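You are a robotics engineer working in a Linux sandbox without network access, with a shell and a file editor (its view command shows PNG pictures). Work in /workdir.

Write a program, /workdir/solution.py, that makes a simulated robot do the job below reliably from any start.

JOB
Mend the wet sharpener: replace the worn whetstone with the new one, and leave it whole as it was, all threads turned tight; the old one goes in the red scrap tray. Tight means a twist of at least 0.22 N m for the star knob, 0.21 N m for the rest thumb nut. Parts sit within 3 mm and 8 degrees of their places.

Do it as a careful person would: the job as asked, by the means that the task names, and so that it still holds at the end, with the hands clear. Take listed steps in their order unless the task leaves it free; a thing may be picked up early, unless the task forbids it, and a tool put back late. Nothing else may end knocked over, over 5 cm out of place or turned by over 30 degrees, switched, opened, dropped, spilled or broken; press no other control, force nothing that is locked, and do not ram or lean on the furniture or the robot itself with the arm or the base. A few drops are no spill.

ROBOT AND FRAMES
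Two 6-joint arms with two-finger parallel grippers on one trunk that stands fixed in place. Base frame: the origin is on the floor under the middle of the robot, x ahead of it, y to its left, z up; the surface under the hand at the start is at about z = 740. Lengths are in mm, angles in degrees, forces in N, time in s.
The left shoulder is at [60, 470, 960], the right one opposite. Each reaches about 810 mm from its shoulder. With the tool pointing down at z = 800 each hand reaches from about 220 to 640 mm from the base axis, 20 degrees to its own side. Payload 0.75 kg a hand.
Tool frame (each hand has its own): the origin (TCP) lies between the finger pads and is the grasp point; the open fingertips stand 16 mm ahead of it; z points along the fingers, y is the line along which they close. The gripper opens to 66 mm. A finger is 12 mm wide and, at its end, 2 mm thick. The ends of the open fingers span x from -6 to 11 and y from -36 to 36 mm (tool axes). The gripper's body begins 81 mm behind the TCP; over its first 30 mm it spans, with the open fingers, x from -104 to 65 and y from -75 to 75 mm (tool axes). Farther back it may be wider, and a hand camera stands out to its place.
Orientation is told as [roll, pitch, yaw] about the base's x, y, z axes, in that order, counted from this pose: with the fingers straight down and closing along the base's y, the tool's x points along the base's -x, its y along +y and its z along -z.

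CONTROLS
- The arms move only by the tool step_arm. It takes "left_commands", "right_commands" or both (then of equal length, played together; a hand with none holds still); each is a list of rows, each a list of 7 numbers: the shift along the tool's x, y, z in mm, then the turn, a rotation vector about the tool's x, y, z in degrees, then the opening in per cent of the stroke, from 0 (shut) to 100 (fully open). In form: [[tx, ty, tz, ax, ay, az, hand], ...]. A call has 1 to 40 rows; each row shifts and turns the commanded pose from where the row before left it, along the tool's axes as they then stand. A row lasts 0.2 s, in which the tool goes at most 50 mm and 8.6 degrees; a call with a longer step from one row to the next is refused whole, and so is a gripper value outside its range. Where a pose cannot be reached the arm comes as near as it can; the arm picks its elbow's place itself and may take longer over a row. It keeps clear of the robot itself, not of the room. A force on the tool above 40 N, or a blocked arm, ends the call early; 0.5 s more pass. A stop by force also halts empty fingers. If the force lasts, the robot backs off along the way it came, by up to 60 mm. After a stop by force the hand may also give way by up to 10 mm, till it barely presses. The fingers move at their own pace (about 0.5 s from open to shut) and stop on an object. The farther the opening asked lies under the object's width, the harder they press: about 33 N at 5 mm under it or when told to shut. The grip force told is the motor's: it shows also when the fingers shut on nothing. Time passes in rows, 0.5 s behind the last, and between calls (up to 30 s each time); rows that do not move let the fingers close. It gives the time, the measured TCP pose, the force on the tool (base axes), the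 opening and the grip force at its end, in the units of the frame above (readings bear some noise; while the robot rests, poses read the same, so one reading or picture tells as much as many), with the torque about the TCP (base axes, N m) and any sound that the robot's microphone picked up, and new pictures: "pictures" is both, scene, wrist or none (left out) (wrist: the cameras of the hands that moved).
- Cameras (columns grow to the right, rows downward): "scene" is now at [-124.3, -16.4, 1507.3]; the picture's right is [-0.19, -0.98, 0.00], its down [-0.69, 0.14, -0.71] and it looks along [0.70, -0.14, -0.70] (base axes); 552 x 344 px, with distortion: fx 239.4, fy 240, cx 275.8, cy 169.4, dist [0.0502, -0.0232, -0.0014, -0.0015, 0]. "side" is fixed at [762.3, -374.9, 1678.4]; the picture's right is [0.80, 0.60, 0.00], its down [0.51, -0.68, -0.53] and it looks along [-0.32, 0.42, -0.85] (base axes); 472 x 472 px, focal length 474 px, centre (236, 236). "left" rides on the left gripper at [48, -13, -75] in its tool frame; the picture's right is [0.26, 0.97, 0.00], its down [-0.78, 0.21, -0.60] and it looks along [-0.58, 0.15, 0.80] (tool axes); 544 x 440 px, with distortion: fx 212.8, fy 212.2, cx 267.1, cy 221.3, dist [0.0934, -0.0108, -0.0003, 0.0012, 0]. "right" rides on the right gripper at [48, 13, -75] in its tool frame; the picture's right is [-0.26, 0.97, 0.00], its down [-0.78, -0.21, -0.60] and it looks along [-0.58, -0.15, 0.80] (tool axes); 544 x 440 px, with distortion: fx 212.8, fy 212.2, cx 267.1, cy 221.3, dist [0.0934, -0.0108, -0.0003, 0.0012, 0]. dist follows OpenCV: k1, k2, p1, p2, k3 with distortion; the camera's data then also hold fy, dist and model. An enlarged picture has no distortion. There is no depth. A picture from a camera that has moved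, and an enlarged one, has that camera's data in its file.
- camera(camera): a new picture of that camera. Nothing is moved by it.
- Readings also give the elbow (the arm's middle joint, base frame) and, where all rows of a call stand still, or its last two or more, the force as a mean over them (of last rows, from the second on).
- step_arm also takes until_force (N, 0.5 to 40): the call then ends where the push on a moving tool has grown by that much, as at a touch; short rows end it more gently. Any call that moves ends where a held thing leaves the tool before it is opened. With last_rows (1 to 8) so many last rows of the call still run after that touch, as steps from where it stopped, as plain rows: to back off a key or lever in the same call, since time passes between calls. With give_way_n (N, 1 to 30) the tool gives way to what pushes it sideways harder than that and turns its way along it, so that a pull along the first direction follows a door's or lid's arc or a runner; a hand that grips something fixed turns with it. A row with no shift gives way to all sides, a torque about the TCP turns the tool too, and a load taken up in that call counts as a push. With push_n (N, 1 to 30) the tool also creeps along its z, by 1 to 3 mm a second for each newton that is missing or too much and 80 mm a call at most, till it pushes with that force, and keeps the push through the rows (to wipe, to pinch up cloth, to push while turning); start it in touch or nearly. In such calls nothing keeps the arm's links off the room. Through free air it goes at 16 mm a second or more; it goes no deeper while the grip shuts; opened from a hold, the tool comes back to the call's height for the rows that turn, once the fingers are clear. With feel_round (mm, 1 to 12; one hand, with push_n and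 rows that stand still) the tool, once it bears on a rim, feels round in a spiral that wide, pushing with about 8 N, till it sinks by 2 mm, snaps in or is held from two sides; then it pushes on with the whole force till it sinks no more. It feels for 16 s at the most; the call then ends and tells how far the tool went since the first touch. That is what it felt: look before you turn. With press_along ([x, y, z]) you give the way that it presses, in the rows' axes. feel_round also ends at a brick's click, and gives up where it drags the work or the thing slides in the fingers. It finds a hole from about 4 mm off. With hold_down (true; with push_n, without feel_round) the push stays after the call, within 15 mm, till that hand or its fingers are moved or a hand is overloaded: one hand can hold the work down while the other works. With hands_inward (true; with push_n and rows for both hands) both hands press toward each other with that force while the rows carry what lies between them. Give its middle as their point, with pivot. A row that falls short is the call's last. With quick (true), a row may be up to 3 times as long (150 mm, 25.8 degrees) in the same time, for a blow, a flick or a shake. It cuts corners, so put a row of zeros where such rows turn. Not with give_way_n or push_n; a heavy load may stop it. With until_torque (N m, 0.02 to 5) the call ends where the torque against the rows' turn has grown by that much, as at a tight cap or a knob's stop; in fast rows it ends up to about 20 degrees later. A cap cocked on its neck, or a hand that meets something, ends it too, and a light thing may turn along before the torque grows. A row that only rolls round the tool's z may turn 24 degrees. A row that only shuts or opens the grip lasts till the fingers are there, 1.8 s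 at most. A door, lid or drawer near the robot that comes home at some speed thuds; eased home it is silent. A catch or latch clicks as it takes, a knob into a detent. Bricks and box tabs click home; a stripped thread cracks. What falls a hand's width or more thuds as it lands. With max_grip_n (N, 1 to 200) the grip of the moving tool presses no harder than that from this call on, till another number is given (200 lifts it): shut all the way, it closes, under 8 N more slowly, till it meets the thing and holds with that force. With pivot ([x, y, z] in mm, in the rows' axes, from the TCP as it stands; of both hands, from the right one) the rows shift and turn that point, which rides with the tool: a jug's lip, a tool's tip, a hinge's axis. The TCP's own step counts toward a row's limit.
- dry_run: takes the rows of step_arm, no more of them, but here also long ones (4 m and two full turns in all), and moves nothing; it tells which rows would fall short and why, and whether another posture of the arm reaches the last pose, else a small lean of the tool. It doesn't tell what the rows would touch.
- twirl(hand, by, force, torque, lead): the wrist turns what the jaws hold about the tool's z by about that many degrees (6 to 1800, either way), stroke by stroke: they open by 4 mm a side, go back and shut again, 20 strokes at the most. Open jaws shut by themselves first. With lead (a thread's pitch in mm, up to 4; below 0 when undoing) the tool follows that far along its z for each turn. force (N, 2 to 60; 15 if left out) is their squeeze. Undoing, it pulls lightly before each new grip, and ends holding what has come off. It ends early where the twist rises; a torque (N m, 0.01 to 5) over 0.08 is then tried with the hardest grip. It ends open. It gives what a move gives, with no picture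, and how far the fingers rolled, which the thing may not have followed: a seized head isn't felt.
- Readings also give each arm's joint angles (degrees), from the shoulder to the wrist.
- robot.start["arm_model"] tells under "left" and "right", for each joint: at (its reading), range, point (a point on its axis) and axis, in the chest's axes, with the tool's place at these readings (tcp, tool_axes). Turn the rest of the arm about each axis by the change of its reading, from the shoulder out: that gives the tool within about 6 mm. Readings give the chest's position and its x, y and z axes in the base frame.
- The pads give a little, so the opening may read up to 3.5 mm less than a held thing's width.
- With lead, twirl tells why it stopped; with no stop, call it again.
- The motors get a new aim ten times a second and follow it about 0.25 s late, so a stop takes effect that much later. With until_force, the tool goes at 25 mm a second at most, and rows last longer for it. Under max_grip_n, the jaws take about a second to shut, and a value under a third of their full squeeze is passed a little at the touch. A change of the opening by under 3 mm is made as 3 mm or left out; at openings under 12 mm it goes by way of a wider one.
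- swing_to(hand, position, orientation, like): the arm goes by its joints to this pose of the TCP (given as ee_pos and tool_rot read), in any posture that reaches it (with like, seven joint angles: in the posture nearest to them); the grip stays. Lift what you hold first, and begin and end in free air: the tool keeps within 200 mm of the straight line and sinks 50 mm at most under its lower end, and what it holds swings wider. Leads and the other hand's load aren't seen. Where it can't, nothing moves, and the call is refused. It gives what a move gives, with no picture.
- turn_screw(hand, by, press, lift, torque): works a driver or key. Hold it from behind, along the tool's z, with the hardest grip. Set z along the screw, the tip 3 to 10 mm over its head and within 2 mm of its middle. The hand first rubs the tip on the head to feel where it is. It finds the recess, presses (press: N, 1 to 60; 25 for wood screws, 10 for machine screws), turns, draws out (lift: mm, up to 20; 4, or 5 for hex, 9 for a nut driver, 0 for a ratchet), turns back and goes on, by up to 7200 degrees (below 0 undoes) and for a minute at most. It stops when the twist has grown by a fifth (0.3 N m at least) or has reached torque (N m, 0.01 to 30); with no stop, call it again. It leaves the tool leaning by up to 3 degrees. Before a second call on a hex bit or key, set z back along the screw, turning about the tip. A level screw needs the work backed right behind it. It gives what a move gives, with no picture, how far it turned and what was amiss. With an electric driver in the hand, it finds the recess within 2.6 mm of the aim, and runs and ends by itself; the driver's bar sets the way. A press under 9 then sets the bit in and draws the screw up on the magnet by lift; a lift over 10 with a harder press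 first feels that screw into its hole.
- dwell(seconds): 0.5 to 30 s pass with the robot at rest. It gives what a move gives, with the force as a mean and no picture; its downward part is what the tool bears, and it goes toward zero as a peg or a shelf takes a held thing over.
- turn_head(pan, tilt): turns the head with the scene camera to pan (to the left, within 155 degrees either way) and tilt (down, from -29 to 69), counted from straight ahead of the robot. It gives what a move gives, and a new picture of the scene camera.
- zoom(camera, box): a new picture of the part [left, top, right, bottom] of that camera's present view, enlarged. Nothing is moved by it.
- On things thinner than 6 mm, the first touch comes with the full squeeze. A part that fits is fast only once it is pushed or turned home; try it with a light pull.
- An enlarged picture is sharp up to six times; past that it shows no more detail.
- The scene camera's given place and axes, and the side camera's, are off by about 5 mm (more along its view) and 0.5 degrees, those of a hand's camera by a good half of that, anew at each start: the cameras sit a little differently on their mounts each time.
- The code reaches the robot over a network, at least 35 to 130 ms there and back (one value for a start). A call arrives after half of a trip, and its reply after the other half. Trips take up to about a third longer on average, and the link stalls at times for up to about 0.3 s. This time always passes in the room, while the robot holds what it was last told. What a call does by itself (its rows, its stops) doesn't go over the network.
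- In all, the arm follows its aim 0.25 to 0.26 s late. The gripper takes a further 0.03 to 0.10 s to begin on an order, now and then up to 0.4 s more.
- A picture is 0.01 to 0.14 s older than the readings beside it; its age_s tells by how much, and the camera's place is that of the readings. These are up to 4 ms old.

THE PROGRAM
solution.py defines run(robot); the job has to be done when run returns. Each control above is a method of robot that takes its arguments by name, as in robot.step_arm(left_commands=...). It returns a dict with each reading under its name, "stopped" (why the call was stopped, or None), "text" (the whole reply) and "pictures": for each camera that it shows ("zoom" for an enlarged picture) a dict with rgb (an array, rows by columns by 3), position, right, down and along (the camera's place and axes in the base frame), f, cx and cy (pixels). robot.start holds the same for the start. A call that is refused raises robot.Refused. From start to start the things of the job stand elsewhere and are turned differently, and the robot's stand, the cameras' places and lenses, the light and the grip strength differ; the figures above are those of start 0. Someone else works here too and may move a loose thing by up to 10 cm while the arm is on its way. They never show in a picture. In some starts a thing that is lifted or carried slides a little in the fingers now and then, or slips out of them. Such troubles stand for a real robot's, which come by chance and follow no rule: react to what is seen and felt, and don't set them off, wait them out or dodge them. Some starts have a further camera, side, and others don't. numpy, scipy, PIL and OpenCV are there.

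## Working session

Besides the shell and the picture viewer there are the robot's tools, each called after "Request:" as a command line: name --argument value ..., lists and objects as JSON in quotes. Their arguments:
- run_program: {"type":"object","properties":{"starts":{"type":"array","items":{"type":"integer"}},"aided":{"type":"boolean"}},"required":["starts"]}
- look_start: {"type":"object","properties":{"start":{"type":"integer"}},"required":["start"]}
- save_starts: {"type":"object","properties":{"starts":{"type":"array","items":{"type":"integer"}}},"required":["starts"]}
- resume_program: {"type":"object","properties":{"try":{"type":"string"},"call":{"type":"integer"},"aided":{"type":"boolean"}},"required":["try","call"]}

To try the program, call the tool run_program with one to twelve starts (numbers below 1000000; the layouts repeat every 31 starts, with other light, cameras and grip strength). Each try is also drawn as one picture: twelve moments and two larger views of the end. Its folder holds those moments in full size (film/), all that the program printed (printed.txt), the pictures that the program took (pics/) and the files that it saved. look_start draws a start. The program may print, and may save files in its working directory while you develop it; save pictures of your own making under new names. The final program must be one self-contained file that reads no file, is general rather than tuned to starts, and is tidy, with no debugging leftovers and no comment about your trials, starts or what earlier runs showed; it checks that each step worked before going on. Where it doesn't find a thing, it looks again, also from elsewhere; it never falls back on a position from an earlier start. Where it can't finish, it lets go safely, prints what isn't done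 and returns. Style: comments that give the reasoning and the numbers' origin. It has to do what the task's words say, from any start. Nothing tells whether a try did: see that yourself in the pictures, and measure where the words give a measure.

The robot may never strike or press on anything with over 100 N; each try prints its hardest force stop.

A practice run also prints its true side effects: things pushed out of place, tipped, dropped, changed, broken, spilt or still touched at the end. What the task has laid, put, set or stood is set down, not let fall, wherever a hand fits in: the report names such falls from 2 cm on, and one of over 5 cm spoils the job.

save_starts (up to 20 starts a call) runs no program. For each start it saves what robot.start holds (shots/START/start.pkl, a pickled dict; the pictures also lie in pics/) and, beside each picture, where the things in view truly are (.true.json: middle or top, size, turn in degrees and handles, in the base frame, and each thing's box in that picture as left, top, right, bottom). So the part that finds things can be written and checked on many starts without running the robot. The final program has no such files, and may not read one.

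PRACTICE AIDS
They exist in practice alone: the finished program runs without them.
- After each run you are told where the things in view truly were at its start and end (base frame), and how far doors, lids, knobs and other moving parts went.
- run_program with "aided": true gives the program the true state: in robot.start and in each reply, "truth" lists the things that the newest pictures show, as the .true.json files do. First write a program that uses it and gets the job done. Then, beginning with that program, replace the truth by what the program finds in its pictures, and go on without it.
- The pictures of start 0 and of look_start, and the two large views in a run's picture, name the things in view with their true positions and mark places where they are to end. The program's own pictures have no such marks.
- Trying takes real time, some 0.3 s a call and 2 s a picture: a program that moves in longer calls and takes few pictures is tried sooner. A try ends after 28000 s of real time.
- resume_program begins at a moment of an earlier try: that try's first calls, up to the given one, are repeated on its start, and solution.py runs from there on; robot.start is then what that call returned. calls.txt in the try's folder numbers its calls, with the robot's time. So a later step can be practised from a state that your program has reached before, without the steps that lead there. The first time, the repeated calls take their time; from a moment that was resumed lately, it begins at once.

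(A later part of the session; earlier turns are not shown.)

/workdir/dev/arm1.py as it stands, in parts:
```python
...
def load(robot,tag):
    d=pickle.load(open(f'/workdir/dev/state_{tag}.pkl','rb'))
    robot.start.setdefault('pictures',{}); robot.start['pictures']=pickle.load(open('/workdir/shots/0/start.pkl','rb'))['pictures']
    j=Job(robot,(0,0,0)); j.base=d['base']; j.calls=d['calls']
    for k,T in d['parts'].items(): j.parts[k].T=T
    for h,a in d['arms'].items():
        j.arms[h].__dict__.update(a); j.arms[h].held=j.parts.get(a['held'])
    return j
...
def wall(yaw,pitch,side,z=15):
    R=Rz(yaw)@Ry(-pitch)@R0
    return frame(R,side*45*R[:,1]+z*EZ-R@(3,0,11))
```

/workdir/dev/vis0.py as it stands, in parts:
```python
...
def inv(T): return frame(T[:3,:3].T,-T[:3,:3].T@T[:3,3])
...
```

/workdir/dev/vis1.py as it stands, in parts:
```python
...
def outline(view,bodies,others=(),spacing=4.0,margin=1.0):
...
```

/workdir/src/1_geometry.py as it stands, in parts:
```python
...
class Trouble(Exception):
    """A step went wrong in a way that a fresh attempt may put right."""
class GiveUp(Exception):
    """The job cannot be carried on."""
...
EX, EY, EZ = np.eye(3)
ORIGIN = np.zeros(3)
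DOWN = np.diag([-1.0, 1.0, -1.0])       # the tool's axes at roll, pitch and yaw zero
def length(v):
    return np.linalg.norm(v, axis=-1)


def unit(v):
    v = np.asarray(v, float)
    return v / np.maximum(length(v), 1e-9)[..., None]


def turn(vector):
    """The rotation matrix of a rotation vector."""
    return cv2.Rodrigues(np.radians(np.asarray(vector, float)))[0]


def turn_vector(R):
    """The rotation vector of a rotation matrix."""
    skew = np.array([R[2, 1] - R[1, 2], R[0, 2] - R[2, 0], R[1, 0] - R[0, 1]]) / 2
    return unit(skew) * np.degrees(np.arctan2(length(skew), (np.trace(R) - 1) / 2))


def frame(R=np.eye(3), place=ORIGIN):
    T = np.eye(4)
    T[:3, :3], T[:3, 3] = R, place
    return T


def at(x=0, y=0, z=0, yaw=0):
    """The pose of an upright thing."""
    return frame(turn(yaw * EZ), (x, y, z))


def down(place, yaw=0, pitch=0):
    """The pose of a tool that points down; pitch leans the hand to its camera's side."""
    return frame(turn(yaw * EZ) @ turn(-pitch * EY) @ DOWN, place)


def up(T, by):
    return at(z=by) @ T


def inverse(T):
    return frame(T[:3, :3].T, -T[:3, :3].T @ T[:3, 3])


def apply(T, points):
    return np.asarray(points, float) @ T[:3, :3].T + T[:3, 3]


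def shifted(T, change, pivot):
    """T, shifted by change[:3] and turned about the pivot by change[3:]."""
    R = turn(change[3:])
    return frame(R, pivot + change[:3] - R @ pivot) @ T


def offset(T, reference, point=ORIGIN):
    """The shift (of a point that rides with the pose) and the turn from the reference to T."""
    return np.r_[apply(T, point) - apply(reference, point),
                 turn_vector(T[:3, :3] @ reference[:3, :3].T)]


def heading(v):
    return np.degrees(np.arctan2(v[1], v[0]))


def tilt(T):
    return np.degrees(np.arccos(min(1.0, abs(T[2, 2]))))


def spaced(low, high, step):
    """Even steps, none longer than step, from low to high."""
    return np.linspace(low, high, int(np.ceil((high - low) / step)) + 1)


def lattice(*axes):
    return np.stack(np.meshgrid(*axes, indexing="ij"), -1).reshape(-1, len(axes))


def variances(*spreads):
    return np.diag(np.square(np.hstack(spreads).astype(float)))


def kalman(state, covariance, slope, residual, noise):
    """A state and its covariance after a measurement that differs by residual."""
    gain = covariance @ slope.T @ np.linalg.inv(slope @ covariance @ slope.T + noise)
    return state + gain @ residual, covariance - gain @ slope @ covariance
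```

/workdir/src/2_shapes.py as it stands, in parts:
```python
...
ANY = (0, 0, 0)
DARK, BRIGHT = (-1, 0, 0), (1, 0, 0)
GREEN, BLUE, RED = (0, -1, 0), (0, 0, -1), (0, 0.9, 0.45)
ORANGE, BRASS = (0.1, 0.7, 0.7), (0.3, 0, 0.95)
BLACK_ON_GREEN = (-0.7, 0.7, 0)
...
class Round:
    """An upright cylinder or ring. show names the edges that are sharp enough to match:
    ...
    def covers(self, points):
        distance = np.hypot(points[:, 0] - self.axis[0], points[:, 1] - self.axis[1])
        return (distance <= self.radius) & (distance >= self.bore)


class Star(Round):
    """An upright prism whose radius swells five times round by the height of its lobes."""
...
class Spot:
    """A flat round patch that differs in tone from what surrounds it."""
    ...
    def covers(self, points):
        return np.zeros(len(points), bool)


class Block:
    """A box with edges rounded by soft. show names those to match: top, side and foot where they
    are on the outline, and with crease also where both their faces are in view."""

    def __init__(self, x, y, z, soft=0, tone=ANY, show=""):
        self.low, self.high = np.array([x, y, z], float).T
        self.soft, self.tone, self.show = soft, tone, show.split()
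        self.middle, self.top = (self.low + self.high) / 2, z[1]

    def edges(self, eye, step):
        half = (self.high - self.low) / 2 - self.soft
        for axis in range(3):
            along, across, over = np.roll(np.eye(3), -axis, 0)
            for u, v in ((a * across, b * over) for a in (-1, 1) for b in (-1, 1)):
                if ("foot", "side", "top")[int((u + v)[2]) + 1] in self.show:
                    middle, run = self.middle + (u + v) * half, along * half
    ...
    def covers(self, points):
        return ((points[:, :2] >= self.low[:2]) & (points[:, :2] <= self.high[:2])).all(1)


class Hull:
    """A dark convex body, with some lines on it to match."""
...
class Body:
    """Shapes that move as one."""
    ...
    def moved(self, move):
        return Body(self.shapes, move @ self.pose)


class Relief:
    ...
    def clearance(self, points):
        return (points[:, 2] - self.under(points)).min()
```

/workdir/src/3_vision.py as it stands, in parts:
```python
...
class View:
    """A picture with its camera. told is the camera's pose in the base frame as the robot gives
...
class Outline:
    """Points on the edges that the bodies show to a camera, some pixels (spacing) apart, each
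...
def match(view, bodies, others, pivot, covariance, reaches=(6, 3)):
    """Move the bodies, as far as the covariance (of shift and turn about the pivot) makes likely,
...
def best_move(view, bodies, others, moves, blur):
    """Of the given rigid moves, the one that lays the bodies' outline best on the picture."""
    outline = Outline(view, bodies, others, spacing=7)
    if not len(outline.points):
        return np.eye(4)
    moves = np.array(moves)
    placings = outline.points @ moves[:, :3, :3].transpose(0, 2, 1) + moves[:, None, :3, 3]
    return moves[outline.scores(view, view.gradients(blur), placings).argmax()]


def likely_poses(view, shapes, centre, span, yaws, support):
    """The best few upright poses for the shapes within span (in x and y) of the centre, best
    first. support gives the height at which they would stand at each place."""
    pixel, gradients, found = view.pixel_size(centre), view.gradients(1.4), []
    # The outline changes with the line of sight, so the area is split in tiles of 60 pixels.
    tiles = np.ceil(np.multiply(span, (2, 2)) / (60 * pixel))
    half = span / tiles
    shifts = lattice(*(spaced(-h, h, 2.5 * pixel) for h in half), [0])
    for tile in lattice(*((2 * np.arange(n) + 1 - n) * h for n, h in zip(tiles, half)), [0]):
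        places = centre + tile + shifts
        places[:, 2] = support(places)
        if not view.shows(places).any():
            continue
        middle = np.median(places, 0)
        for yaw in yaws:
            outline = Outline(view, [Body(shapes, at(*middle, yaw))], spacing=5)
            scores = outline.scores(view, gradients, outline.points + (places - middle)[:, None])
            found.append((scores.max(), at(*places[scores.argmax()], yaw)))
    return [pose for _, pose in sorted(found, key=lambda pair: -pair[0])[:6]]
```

View /workdir/v/a.png

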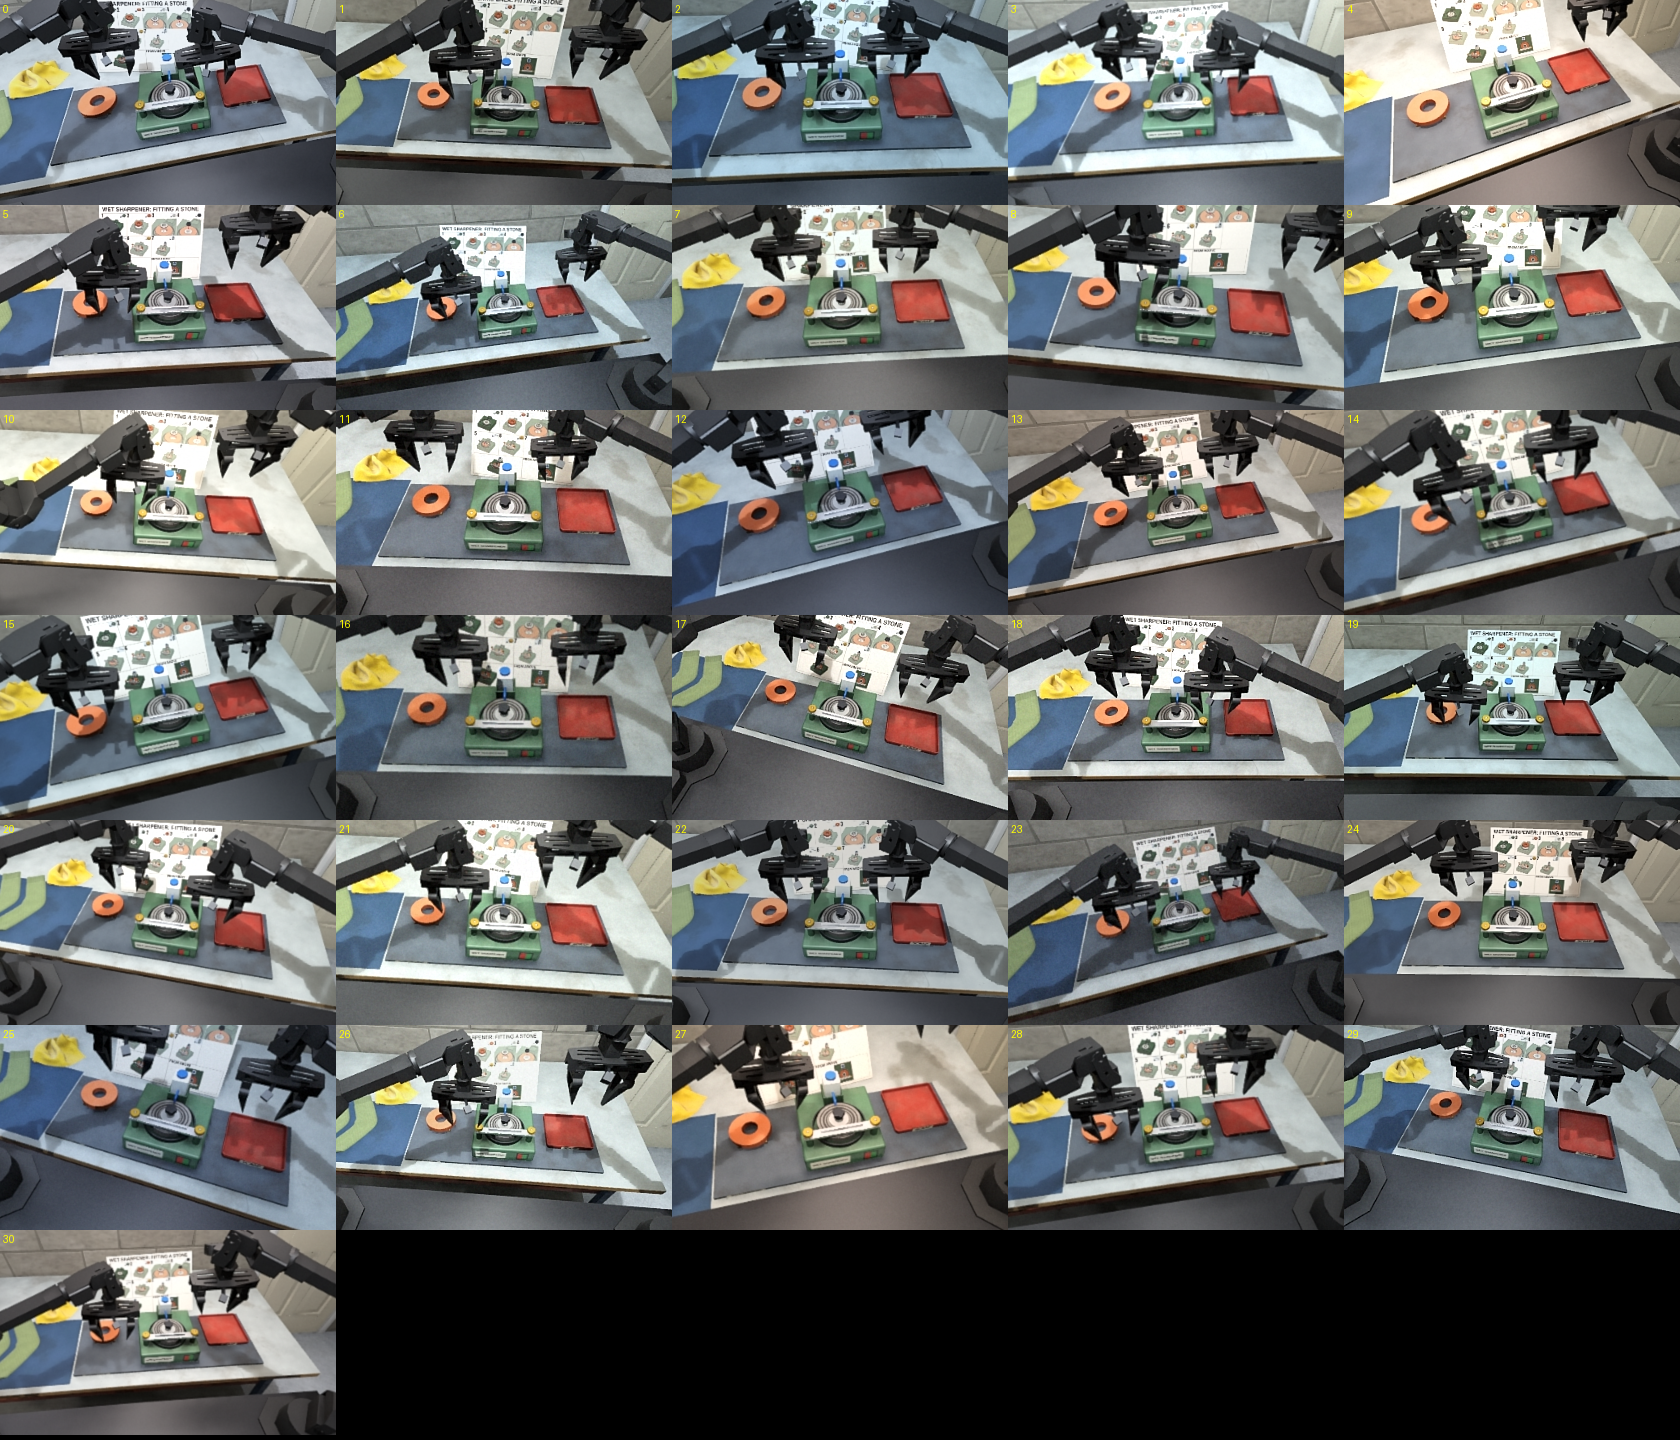

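```bash
cd /workdir && python3 - <<'E'
import re
s=open('src/2_shapes.py').read()
s=s.replace('''    """A box with edges rounded by soft. show names those to match: top, side and foot where they
    are on the outline, and with crease also where both their faces are in view."""

    def __init__(self, x, y, z, soft=0, tone=ANY, show=""):
        self.low, self.high = np.array([x, y, z], float).T
        self.soft, self.tone, self.show = soft, tone, show.split()
''','''    """A box with edges rounded by soft; with a wall, it is open at the top. show names the edges to
    match: top, side and foot on the outline, and with crease also between two faces in view."""

    def __init__(self, x, y, z, soft=0, wall=np.inf, tone=ANY, show=""):
        self.low, self.high = np.array([x, y, z], float).T
        self.soft, self.wall, self.tone, self.show = soft, wall, tone, show.split()
''')
s=s.replace('''        return ((points[:, :2] >= self.low[:2]) & (points[:, :2] <= self.high[:2])).all(1)
''','''        depth = np.minimum(points[:, :2] - self.low[:2], self.high[:2] - points[:, :2]).min(1)
        return (depth >= 0) & (depth <= self.wall)
''')
open('src/2_shapes.py','w').write(s)
E
cat > src/4_model.py <<'E'
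# ---------------------------------------------------------------------------------------- model
# The sizes are those of the sharpener, its parts and the gripper, as measured in pictures.

TABLE = -12                             # the board is 12 thick
DECK = 76                               # the top of the green housing
MIDDLE = np.array([30.0, 0, DECK])      # of the housing; edges to match crowd round it
POSTS = ((-47, 95), (-47, -95))

SHARPENER = Body([
    Block((-120, 180), (-390, 390), (TABLE, 0), tone=DARK, show="top"),                 # board
    Block((-100, 149.5), (-120, 120), (4, DECK), soft=8, tone=GREEN, show="top side"),  # housing
    Round(80, (DECK, 91), bore=75.5, tone=BLACK_ON_GREEN, show="far side foot"),        # trough
    Block((83, 145), (-31, 31), (DECK, 114.6), show="top side crease"),         # feeder's socket
    Round(22.5, (DECK, 91.4)),                                      # boss that centres the stone
    *(Round(11, (DECK, 113), post, tone=DARK, show="side") for post in POSTS),
    *(Round(4, (113, 136), post) for post in POSTS),                            # threaded studs
    *(Spot(2.75, 137, BRIGHT, post) for post in POSTS)])
SPINDLE = Body([Round(5, (91, 133)), Spot(3, 134, BRIGHT)])
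# The leaflet leans back behind the board; these steps enclose it.
LEAFLET = Body([Block((205 + 20 * k, 400), (-260, 260), (TABLE, 50 + 48 * k)) for k in range(5)])

TIPS = 16.2                             # how far the fingertips stand ahead of the TCP
PADS = np.array([2, 0, TIPS - 5])       # the middle of the pads' last 10 mm


def finger_pair(gap, corners):
    """Both fingers' corners in the tool's frame, from one finger's with y counted from its pad."""
    return [(np.array(corners) + (0, gap / 2, 0)) * (1, sign, 1) for sign in (-1, 1)]


def finger_ends(gap):
    """The fingers' last 47 mm, with the three edges of each that the hand's camera sees sharply."""
    corners = [(7.9, -0.2, 15.2), (-1.5, -0.2, 15.2), (-18, 4.3, -31.7), (7.9, 2.85, 15.2),
               (13.7, 14.7, -12.9), (-1.5, 2.85, 15.2), (21.3, 4.3, -31.7), (17.6, 22.6, -31.7),
               (-18, 22.6, -31.7)]
    return Body([Hull(c, (c[0:2], c[1:3], c[3:5])) for c in finger_pair(gap, corners)])


# Sections through a finger, from its tip to the gripper's body: z, and the ranges of x and y.
FINGER = ((TIPS, (-2, 8), (0, 3)), (-32, (-19, 22), (0, 23)), (-50, (-25, 27), (0, 28)),
          (-81, (-25, 27), (0, 28)))
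FINGER_SECTIONS = np.array([lattice(x, y, [z]) for z, x, y in FINGER])
# The gripper's body as the robot's description gives it, and the camera's mount behind that.
GRIPPER = np.vstack([lattice(spaced(-104, 65, 13), spaced(-75, 75, 13), [-81]),
                     lattice((-104, 70), spaced(-75, 75, 13), (-96, -111, -130, -150))])


def fingers(gap):
    return Body([Hull(c) for c in finger_pair(gap, FINGER_SECTIONS.reshape(-1, 3))])


def hand_points(gap):
    """Points all over the hand, in the tool's frame."""
    edges = np.linspace(FINGER_SECTIONS[:-1], FINGER_SECTIONS[1:], 7).reshape(-1, 3)
    return np.vstack([GRIPPER, *finger_pair(gap, edges)])


def grips(tips, pitches, yaws=(0,), asides=(0,)):
    """Tool poses in a part's frame, with the fingertips that high over the part's base and the
    gap's middle that far aside from its axis. Pitch gives a hand more reach."""
    return [at(yaw=yaw) @ down((0, aside, tips + 5), 0, pitch) @ frame(place=-PADS)
            for yaw in yaws for pitch in pitches for aside in asides]


class Part(Body):
    """A loose thing; its frame lies in the middle of its base.

    period: the turn after which it looks the same, 0 if it is round
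    seat: its pose on the whole sharpener
    entry: how far over the seat its base is clear of the spindle, studs or socket
    width, opening: the gap of the fingers when they hold it, and when they come down round it
    stand: where it is best laid aside, on the left; mirrored for the right hand
    tight: the twist that the job asks for its thread
    """

    def __init__(self, name, shapes, period=0, seat=None, entry=0, grips=(), width=0, opening=0,
                 weight=0, stand=None, tight=None):
        super().__init__(shapes, seat)
        self.name, self.period, self.seat, self.entry = name, period, seat, entry
        self.grips, self.width, self.opening, self.weight = grips, width, opening, weight
        self.stand, self.tight = stand, tight
        self.spins = [at(yaw=yaw) for yaw in range(0, 360, period or 15)]
        self.height = max(shape.top for shape in shapes)
        ground = lattice(*2 * [spaced(-112, 112, 4)], [0])
        self.sole = ground[np.any([shape.covers(ground) for shape in shapes], 0)]
        self.radius = length(self.sole).max()
        self.untouched = seat is not None


def make_feeder():
    shapes = [Block((-25, 25), (-25, 25), (0, 64.2), soft=4, show="top side"),
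              Round(16.5, (64.2, 72.3), tone=BLUE, show="far side foot"),
              Block((-69, -25), (-3.5, 3.5), (12, 32))]
    # The fingertips stay above the spout, so the feeder can be taken by either pair of faces.
    return Part("drip feeder", shapes, 360, at(114, 0, 103), entry=11.6, width=48.9, opening=64,
                grips=grips(39, range(-40, 41, 8), (0, 90, 180, 270)), weight=1.0, stand=(-90, 360))


def make_nut(side, post, stand):
    shapes = [Round(13.4, (0, 16), bore=4.5, tone=BRASS, show="far side"), Spot(4.5, 16, DARK)]
    return Part(side + " thumb nut", shapes, 0, at(*post, 121), entry=16, width=27.5, opening=44,
                grips=grips(5, (0, -6, -12)), weight=0.3, stand=stand, tight=0.21)


def make_rest():
    shapes = [Block((-12.7, 12.7), (-109.6, 109.6), (0, 8), tone=BRIGHT, show="top foot"),
              Block((-3, 3), (-60, 60), (8, 19.5), show="top crease"),
              *(Spot(4.7, 8, DARK, (0, y)) for _, y in POSTS)]
    return Part("tool rest", shapes, 360, at(-47, 0, 113), entry=24, width=5.4, opening=20,
                grips=grips(10.5, (0,), (90, 270)), weight=1.0, stand=(-46, 275))


def make_knob():
    # One pad lies on a lobe, the other across the hollow opposite.
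    return Part("star knob", [Star(16.3, 1.87, (9.75, 21), DARK), Round(9, (0, 9.75))], 72,
                at(0, 0, 119, -18), entry=15, width=32.4, opening=52,
                grips=grips(6, (0, -6, -12), (90, 270)), weight=0.2, stand=(100, 80), tight=0.22)


def make_flange():
    shapes = [Round(28.8, (0, 4), tone=BRIGHT, show="far foot"),
              Round(12.7, (4, 14), bore=6.05, show="top bore")]
    return Part("stone flange", shapes, 0, at(0, 0, 105), entry=29, width=25.1, opening=42,
                grips=grips(6.5, (0, -7, -14)), weight=0.4, stand=(-97, 290))


def make_stone(name, shapes):
    # A stone is wider than the gripper and is taken by its wall. The hand leans so that the inner
    # finger passes beside the spindle; at more than 32 degrees the stone would droop.
    return Part(name, shapes, 0, at(0, 0, 85), entry=6.4, width=39.5, opening=47,
                grips=grips(9.5, (24, 32), asides=(-45, 45)), weight=4.5, stand=(-45, 200))


def make_worn_stone():
    grooves = map(Spot, (35.4, 38.5, 42, 47.9, 53, 56.9), 6 * [20], 3 * (BRIGHT, DARK))
    return make_stone("worn stone", [Round(64.7, (0, 20), bore=25, show="top"), *grooves])


def make_new_stone():
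    stone = make_stone("new stone", [Round(64.7, (0, 20), bore=25, tone=ORANGE,
                                           show="top side foot bore floor")])
    stone.pose, stone.untouched = None, False
    return stone


BATTENS = 12                            # the new stone waits on battens this high
TRAY_FLOOR = 4


def make_tray():
    return Part("scrap tray", [Block((-93, 93), (-93, 93), (0, TRAY_FLOOR)),
                               Block((-93, 93), (-93, 93), (0, 22), 3.7, 6, RED, "top")], 90)


E
cat > src/5_arm.py <<'E'
# ----------------------------------------------------------------------------------------- arms

class Linkage:
    """An arm's geometry in the base frame; the sizes are those of robot.start["arm_model"].
    With all six joints at zero the arm stands straight up."""

    LINKS = np.array([ORIGIN, (59.55, 0, 300), 300 * EZ, ORIGIN, ORIGIN, 199.74 * EZ])
    UPPER_ARM, FOREARM, HAND = length(LINKS[[1, 2, 5]])
    CRANK = np.degrees(np.arctan2(LINKS[1, 0], LINKS[1, 2]))
    LOW, HIGH = np.array([(-175, -104, 2, -175, -105, -175), (175, 70, 178, 175, 126, 175)])

    def __init__(self, sign, chest):
        self.sign, self.shoulder = sign, np.add(chest, (60, 470 * sign, 0))
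        self.axes = np.array([-sign * EZ, EY, EY, -sign * EZ, EY, -sign * EZ])

    def frames(self, q):
        T = frame(place=self.shoulder)
        for angle, axis, link in zip(q, self.axes, self.LINKS):
            yield T
            R = turn(angle * axis)
            T = T @ frame(R, R @ link)
        yield T

    def pose(self, q):
        return list(self.frames(q))[-1]

    def slope(self, q, point=ORIGIN):
        """The shift of a point of the tool, and its turn, per degree of each joint."""
        *joints, tool = self.frames(q)
        axes = np.array([T[:3, :3] @ axis for T, axis in zip(joints, self.axes)])
        arms = apply(tool, point) - np.array(joints)[:, :3, 3]
        return np.hstack([np.radians(np.cross(axes, arms)), axes]).T

    def levers(self, q, point=ORIGIN):
        """The lever (m) with which a weight at that point bears on each joint."""
        return -np.degrees(self.slope(q, point)[2]) / 1000

    def wrist(self, tool):
        """The wrist's middle as seen from the shoulder."""
        return tool[:3, 3] - self.HAND * tool[:3, 2] - self.shoulder

    def joints(self, tool):
        """The joint angles for a pose, with the elbow up."""
        wrist, a, b = self.wrist(tool), self.UPPER_ARM, self.FOREARM
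        bend = np.arccos(np.clip((wrist @ wrist - a * a - b * b) / (2 * a * b), -1, 1))
        lift = (np.arctan2(wrist[2], length(wrist[:2]))
                + np.arctan2(b * np.sin(bend), a + b * np.cos(bend)))
        shoulder, elbow = 90 - np.degrees(lift) - self.CRANK, np.degrees(bend) + self.CRANK
        R = (turn(heading(wrist) * EZ) @ turn((shoulder + elbow) * EY)).T @ tool[:3, :3]
        return np.array([-self.sign * heading(wrist), shoulder, elbow, -self.sign * heading(R[:, 2]),
                         np.degrees(np.arccos(np.clip(R[2, 2], -1, 1))),
                         -self.sign * heading((-R[2, 0], R[2, 1]))])


class Drive:
    """Moves an arm's joints to given angles.

    A soft joint with friction stays put while its command lies within some play of it, and is
    dragged along beyond that. So a command runs ahead of its joint by the play, and above it by
    the droop under the arm's weight and the load. What this leaves over is learnt as it goes.
    """

    # In degrees, and degrees per m of lever; from how the readings follow small steps.
    PLAY = np.array([0.28, 0.16, 0.28, 0.16, 0.13, 0.27])
    PLAY_PER_LEVER = np.array([0, 1.1, 0.46, 0, 0, 0])
    DROOP_PER_LEVER = np.array([0, 2.7, 0.48, 5.2, 3.6, 0])
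    STIFFNESS = np.array([1.4, 1.4, 1.4, 0.35, 0.35, 0.17])     # N m per degree
    STROKE = 66

    def __init__(self, robot, side):
        self.robot, self.side = robot, side
        self.arm = Linkage(1 if side == "left" else -1, robot.start["chest position"])
        self.opening, self.weight, self.load_point = self.STROKE, 0, ORIGIN
        self.bias, self.extra_play = np.zeros(6), np.zeros(6)
        self.read(robot.start)
        self.restart()

    def read(self, reply):
        self.reply, self.gap = reply, reply[self.side + "_finger_gap"]
        roll, pitch, yaw = reply[self.side + "_tool_rot"]
        tool = frame(turn(yaw * EZ) @ turn(pitch * EY) @ turn(roll * EX) @ DOWN,
                     reply[self.side + "_ee_pos"])
        # Joints and pose are both rounded to 0.1; each is the sharper in other directions.
        q = np.delete(reply[self.side + "_joint angles"], 2)
        self.q, _ = kalman(q, np.eye(6), self.arm.slope(q), offset(tool, self.arm.pose(q)),
                           variances(3 * [2], 3 * [1]))
        self.twist = tool[:3, 2] @ reply[self.side + "_ft_torque"]

    def restart(self):
        """At the start and after a stop the command is not told; it must be about the one that
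        keeps the arm where it is. Its error is a rigid move about where it stands now."""
        self.command = self.aim(self.q, 0)
        self.anchor = self.command[:3, 3]
        self.doubt = variances(3 * [3], 3 * [0.4], 6 * [0.12], 6 * [0.07])

    def play(self, q):
        return self.PLAY + self.PLAY_PER_LEVER * np.abs(self.arm.levers(q)) + self.extra_play

    def aim(self, q, way):
        """The command that leaves the joints at q when they come this way (1, -1, or 0: idle)."""
        droop = (self.DROOP_PER_LEVER * self.arm.levers(q)
                 + self.weight * self.arm.levers(q, self.load_point) / self.STIFFNESS)
        return self.arm.pose(q - droop - self.bias + way * self.play(q))

    def row(self, shift=ORIGIN, spin=ORIGIN):
        self.command = self.command @ frame(turn(spin), shift)
        return [*map(float, shift), *map(float, spin), 100 * self.opening / self.STROKE]

    def rows_to(self, aim):
        """Rows to that command, within a row's limits of 50 mm and 8.6 degrees."""
        count = int((length(offset(aim, self.command).reshape(2, 3)) / (49, 8.5)).max()) + 1
        for left in range(count, 0, -1):
            step = inverse(self.command) @ aim
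            yield self.row(step[:3, 3] / left, turn_vector(step[:3, :3]) / left)

    def run(self, rows, **options):
        """Play the rows. Returns why the robot stopped early, if it did."""
        for first in range(0, len(rows), 40):
            self.read(self.robot.step_arm(**{self.side + "_commands": rows[first:first + 40]},
                                          **options))
            if self.reply["stopped"]:
                self.restart()
                break
        return self.reply["stopped"]

    def follow(self, path, free=True, **options):
        """Go through the joint angles of the path, about a row each. Only a move through free
        air tells anything about the arm itself."""
        start, q, way, rows = self.q, self.q, np.zeros(6), []
        for goal in path:
            moving = np.abs(goal - q) > 0.04        # less is lost in the readings' rounding
            q, way = np.where(moving, goal, q), np.where(moving, np.sign(goal - q), way)
            rows += self.rows_to(self.aim(q, way))
        stopped = self.run(rows, **options)
        if stopped:
            raise Trouble(stopped)
        if free:
            self.learn(q, way, np.abs(q - start))

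    def learn(self, expected, way, distance):
        """Share the joints' miss out among the command's error, their bias and their play."""
        miss, slipped = self.q - expected, (way == 0) & (np.abs(self.q - expected) > 0.12)
        way = np.where(slipped, np.sign(miss), way)
        miss += slipped * way * self.play(expected)
        rigid = np.eye(6)
        rigid[:3, 3:] = np.radians(np.cross(np.eye(3), self.command[:3, 3] - self.anchor)).T
        slope = np.hstack([np.linalg.pinv(self.arm.slope(expected), 1e-4) @ rigid, np.eye(6),
                           -np.diag(way)])
        # The bias wanders with the posture, and a miss far beyond the usual means it has jumped.
        wander = 0.03 + 0.004 * np.minimum(distance, 25) + 0.5 * np.maximum(np.abs(miss) - 0.3, 0)
        self.doubt += variances(np.zeros(6), wander, 6 * [0.01])
        noise = variances(np.where(way == 0, 99, 0.12))
        change, self.doubt = kalman(np.zeros(18), self.doubt, slope, miss, noise)
        self.command = shifted(self.command, change[:6], self.anchor)
        self.bias += change[6:12]
        self.extra_play = np.clip(self.extra_play + change[12:], -0.12, 0.4)

    def relax(self, **options):
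        """Put the commands in the middle of the play, where the joints hold best."""
        self.follow([self.q], free=False, **options)

    def picture(self):
        self.relax(pictures="wrist")
        return self.reply["pictures"][self.side]

    def bear(self, weight, point=ORIGIN):
        self.weight, self.load_point = weight, point
        self.relax()

    def set_jaws(self, opening):
        self.opening = opening
        self.run([self.row()])

    def roll(self, angle, step=24, **options):
        """Turn the last joint alone, clockwise as seen from behind the tool."""
        count = int(np.ceil(abs(angle) / step))
        return self.run([self.row(spin=angle / count * EZ) for _ in range(count)], **options)


E
cat > src/6_hand.py <<'E'
class Hand:
    """An arm that moves in the sharpener's frame, calibrated by its own camera.

    The calibration has 18 numbers: the errors of the six joint readings, of the camera's mount
    (shift and turn) and of the sharpener's place before the robot (shift and turn).
    """

    REACH = 598         # from shoulder to wrist; at 606 the arm is straight and cannot steer

    def __init__(self, robot, side, bench):
        self.drive, self.bench = Drive(robot, side), bench
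        self.arm = self.drive.arm
        self.mount = inverse(self.arm.pose(self.drive.q)) @ View(robot.start["pictures"][side]).told
        self.errors = np.zeros(18)
        self.doubt = variances(3 * [1], 3 * [2], 3 * [3], 3 * [0.5], 3 * [8], 0.3, 0.3, 1)
        self.knows_fingers = self.calibrated = False
        self.held = self.seat = None        # the part in the hand, and its pose in the tool's frame

    # ---- where the hand is

    def base(self, errors):
        return shifted(self.bench.robot_base, errors[12:], ORIGIN)

    def pose_at(self, q, errors):
        return self.base(errors) @ self.arm.pose(q + errors[:6])

    def eye(self, errors):
        return shifted(self.mount, errors[6:12], self.mount[:3, 3])

    def camera(self, errors):
        return self.pose_at(self.drive.q, errors) @ self.eye(errors)

    @property
    def tool(self):
        return self.pose_at(self.drive.q, self.errors)

    @property
    def point(self):
        """The point of the tool that has to be exact: a held part's base, else the pads."""
        return self.seat[:3, 3] if self.held else PADS

    def joints(self, tool):
        q = self.arm.joints(inverse(self.base(self.errors)) @ tool) - self.errors[:6]
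        return (q + 180) % 360 - 180

    def wrist(self, tool):
        return self.arm.wrist(inverse(self.base(self.errors)) @ tool)

    def within_reach(self, tool):
        """The pose, leaned toward the shoulder by as much as the arm needs to get there."""
        axis, pivot = unit(np.cross(self.wrist(tool), EZ)), apply(tool, self.point)
        for _ in range(60):
            excess = length(self.wrist(tool)) - self.REACH
            if excess < 0.05:
                break
            tool = shifted(tool, np.r_[ORIGIN, axis * min(excess / 3.5, 3)], pivot)
        return tool

    def strain(self, tool, part, rise, reliefs):
        """How awkward it is to hold the part with the tool there and to lift it by rise; infinite
        if that is out of reach, or if the hand would come too near to something."""
        stretch = length(self.wrist(up(tool, rise)))
        if stretch > self.REACH:
            return np.inf
        q, points = self.joints(tool), apply(tool, hand_points(part.opening))
        tight, roomy = (relief.clearance(points) < 0 for relief in reliefs)
        if tight or (q < self.arm.LOW + 6).any() or (q > self.arm.HIGH - 6).any():
            return np.inf
        # The camera looks along the tool's -x, and had best face the sharpener.
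        averted = 1 + unit(tool[:2, 0]) @ unit((MIDDLE - tool[:3, 3])[:2])
        cramped = max(0, 260 - length(self.wrist(tool)[:2])) / 15
        return (tilt(tool) / 10 + 1.2 * averted + 3 * roomy + cramped + abs(q[5]) / 200
                + max(0, stretch - 580) / 20)

    # ---- looking

    def riders(self):
        """The fingers and what they hold."""
        held = [Body(self.held.shapes, self.seat)] if self.held else []
        return [body.moved(self.tool) for body in [fingers(self.drive.gap), *held]]

    def learn(self, predict, seen, noise):
        """Correct the calibration by a pose that was seen; predict gives it for any errors."""
        before = self.errors
        for _ in range(2):
            expected = predict(self.errors)
            slope = np.transpose([offset(predict(self.errors + 0.01 * e), expected) / 0.01
                                  for e in np.eye(18)])
            self.errors, doubt = kalman(before, self.doubt, slope, offset(seen, expected)
                                        + slope @ (self.errors - before), noise)
        self.doubt = doubt

    def see_fingers(self, view):
        """The fingertips fix the camera's place on the gripper."""
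        view.pose = self.eye(self.errors)
        shifts = [frame(place=p) for p in lattice(*3 * [spaced(-9, 9, 1.5)])]
        pose, found = fit(view, finger_ends(self.drive.gap), [], shifts,
                          variances(3 * [3], 3 * [0.02]))
        if found.share > 0.7:
            def pads(camera):
                return frame(place=apply(inverse(camera), PADS))
            self.learn(lambda errors: pads(self.eye(errors)), pads(inverse(pose) @ view.pose),
                       variances(0.2, 0.2, 0.3, 3 * [1]))
            self.knows_fingers = True

    def look(self):
        """Take a picture, and calibrate the hand by what it shows of the sharpener."""
        view = View(self.drive.picture())
        if not self.knows_fingers and not self.held:
            self.see_fingers(view)
        # The errors change a little with the posture.
        self.doubt += variances(6 * [0.03], np.zeros(6), 3 * [0.2], ORIGIN)
        view.pose = self.camera(self.errors)
        landmarks = self.bench.landmarks()
        others = self.riders() + [p for p in self.bench.lying(self.held) if p not in landmarks]
        if self.calibrated:
            found = aim_camera(view, landmarks, others, 0, variances(3 * [3], 3 * [1]))
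        else:
            found = aim_camera(view, landmarks, others, 7, variances(3 * [8], 3 * [2]))
        if found.share > 0.55:
            self.learn(self.camera, view.pose,
                       np.linalg.inv(found.information) + variances(3 * [0.15], 3 * [0.04]))
            self.calibrated = True
        view.pose = self.camera(self.errors)
        return view

    def see_held(self, view):
        """Find how the part sits in the fingers. It may have slid or swivelled between them."""
        tool, body = self.tool, self.riders()[1]
        moves = [tool @ shifted(np.eye(4), np.array([x, 0, z, 0, swivel, 0]), PADS) @ inverse(tool)
                 for x, z, swivel in lattice(*2 * [spaced(-6, 6, 1.5)], spaced(-12, 12, 4))]
        axes = np.kron(np.eye(2), tool[:3, :3])
        covariance = axes @ variances(2, 1.2, 2, 1.5, 3, 1.5) @ axes.T
        for search in ([np.eye(4)], moves):
            pose, found = fit(view, body, self.riders()[:1], search, covariance)
            if found.share > 0.7:
                break
        if found.share < 0.45:
            raise Trouble(f"the {self.held.name} is not seen in the fingers")
        self.seat = inverse(tool) @ pose

    # ---- moving

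    def straight(self, start, goal, step):
        """Joint angles along a straight line, eased at both ends; step is the top speed per row."""
        change, pivot = offset(goal, start, self.point), apply(start, self.point)
        count = max(length(change[:3]) / step, length(change[3:]) / 6)
        return [self.joints(self.within_reach(shifted(start, share * change, pivot)))
                for share in eased(count)]

    def move(self, goal, step=12, free=True):
        self.drive.follow(self.straight(self.tool, goal, step), free)

    def miss(self, goal):
        return offset(self.within_reach(goal), self.tool, self.point)

    def settle(self, goal, tolerance):
        """Go to a pose in free air, and correct till the point is that near to its place."""
        for _ in range(7):
            miss = self.miss(goal)
            # Height matters half as much; a degree counts like a millimetre.
            if max(length(miss[:2]), abs(miss[2]) / 2, length(miss[3:])) < tolerance:
                return
            self.move(goal, step=6)
        if length(self.miss(goal)[:3]) > 3:
            raise Trouble("the hand does not get to its place")

    def slide(self, line, heights):
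        """Carry the tool through these heights over a pose, where its load may be guided or
        stopped by something. Tells whether it kept up; 3.5 mm of lag press with about 10 N."""
        for height in heights:
            self.move(up(line, height), step=3, free=False)
            if abs(self.miss(up(line, height))[2]) > 3.5:
                return False
        return True

    def travel(self, goal):
        """Go up, across and straight down to the goal, as low as clears everything."""
        start, relief = self.tool, self.bench.relief(self.held, 14, [SPINDLE])
        points = hand_points(self.drive.gap if self.held else Drive.STROKE)
        if self.held:
            points = np.vstack([points, apply(self.seat, self.held.sole)])
        for level in np.arange(min(start[2, 3], goal[2, 3]), 400, 10):
            first, last = (up(T, max(0, level - T[2, 3])) for T in (start, goal))
            a, b = (self.joints(self.within_reach(T)) for T in (first, last))
            count = max(length(last[:3, 3] - first[:3, 3]) / 40, np.abs(b - a)[3:].max() / 8)
            across = [a + share * (b - a) for share in eased(count)]
            if all(relief.clearance(apply(self.pose_at(q, self.errors), points)) > 12
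                   for q in across):
                self.drive.follow(self.straight(start, first, 25) + across)
                if last[2, 3] > goal[2, 3]:
                    self.move(goal, step=20)
                return
        raise GiveUp("there is no free way for the hand")

    def withdraw(self):
        """Go to the place beside the shoulder where the hand hides and hinders nothing."""
        self.travel(self.base(self.errors) @ down((260, 540 * self.arm.sign, 1040)))

    # ---- holding

    def shut_on(self, part):
        self.drive.set_jaws(0)
        if abs(self.drive.gap - part.width) > 3.5:
            self.drive.set_jaws(part.opening)
            raise Trouble(f"the fingers missed the {part.name}")

    def take(self, part):
        self.shut_on(part)
        self.held, self.seat, part.untouched = part, inverse(self.tool) @ part.pose, False
        self.drive.bear(part.weight, apply(self.seat, part.height / 2 * EZ))

    def holds(self):
        return self.held and abs(self.drive.gap - self.held.width) < 5

    def let_go(self):
        """Leave the weight to what is under the part, so that the arm doesn't spring, and open."""
        part, self.held = self.held, None
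        part.pose = self.tool @ self.seat
        self.drive.bear(0)
        self.drive.set_jaws(part.opening)


E
python3 - <<'E'
s=open('/workdir/src/1_geometry.py').read()
s=s.replace('''def lattice(*axes):''','''def eased(count):
    """Shares of a way, slow at both ends, with no step longer than one in count."""
    return (1 - np.cos(np.linspace(0, np.pi, int(count * np.pi / 2) + 2)[1:])) / 2


def lattice(*axes):''')
open('/workdir/src/1_geometry.py','w').write(s)
s=open('/workdir/src/3_vision.py').read()
s=s.replace('''def likely_poses(''','''def fit(view, body, others, moves, covariance):
    """The body's pose and its match, starting from the best of the given moves."""
    body = body.moved(best_move(view, [body], others, moves, 1.5))
    found = match(view, [body], others, body.pose[:3, 3], covariance)
    return found.move @ body.pose, found


def aim_camera(view, bodies, others, span, covariance):
    """Correct the view's pose by bodies whose places are known. The camera may be turned by up
    to span degrees from where it is believed to point."""
    if span:
        sweep = spaced(-span, span, span / 7)
        turns = lattice(sweep, sweep, sweep[3:-3:2]) @ view.pose[:3, :3].T
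        moves = [shifted(np.eye(4), np.r_[ORIGIN, vector], view.eye) for vector in turns]
        view.pose = inverse(best_move(view, bodies, others, moves, 2.2)) @ view.pose
    found = match(view, bodies, others, view.eye, covariance, (8, 4, 3) if span else (6, 3))
    view.pose = inverse(found.move) @ view.pose
    return found


def likely_poses(''')
s=s.replace('''    outline = Outline(view, bodies, others, spacing=7)
    if not len(outline.points):
        return np.eye(4)
''','''    outline = Outline(view, bodies, others, spacing=6)
    if len(moves) == 1 or not len(outline.points):
        return np.eye(4)
''')
open('/workdir/src/3_vision.py','w').write(s)
E
```

```text
(no output)
```

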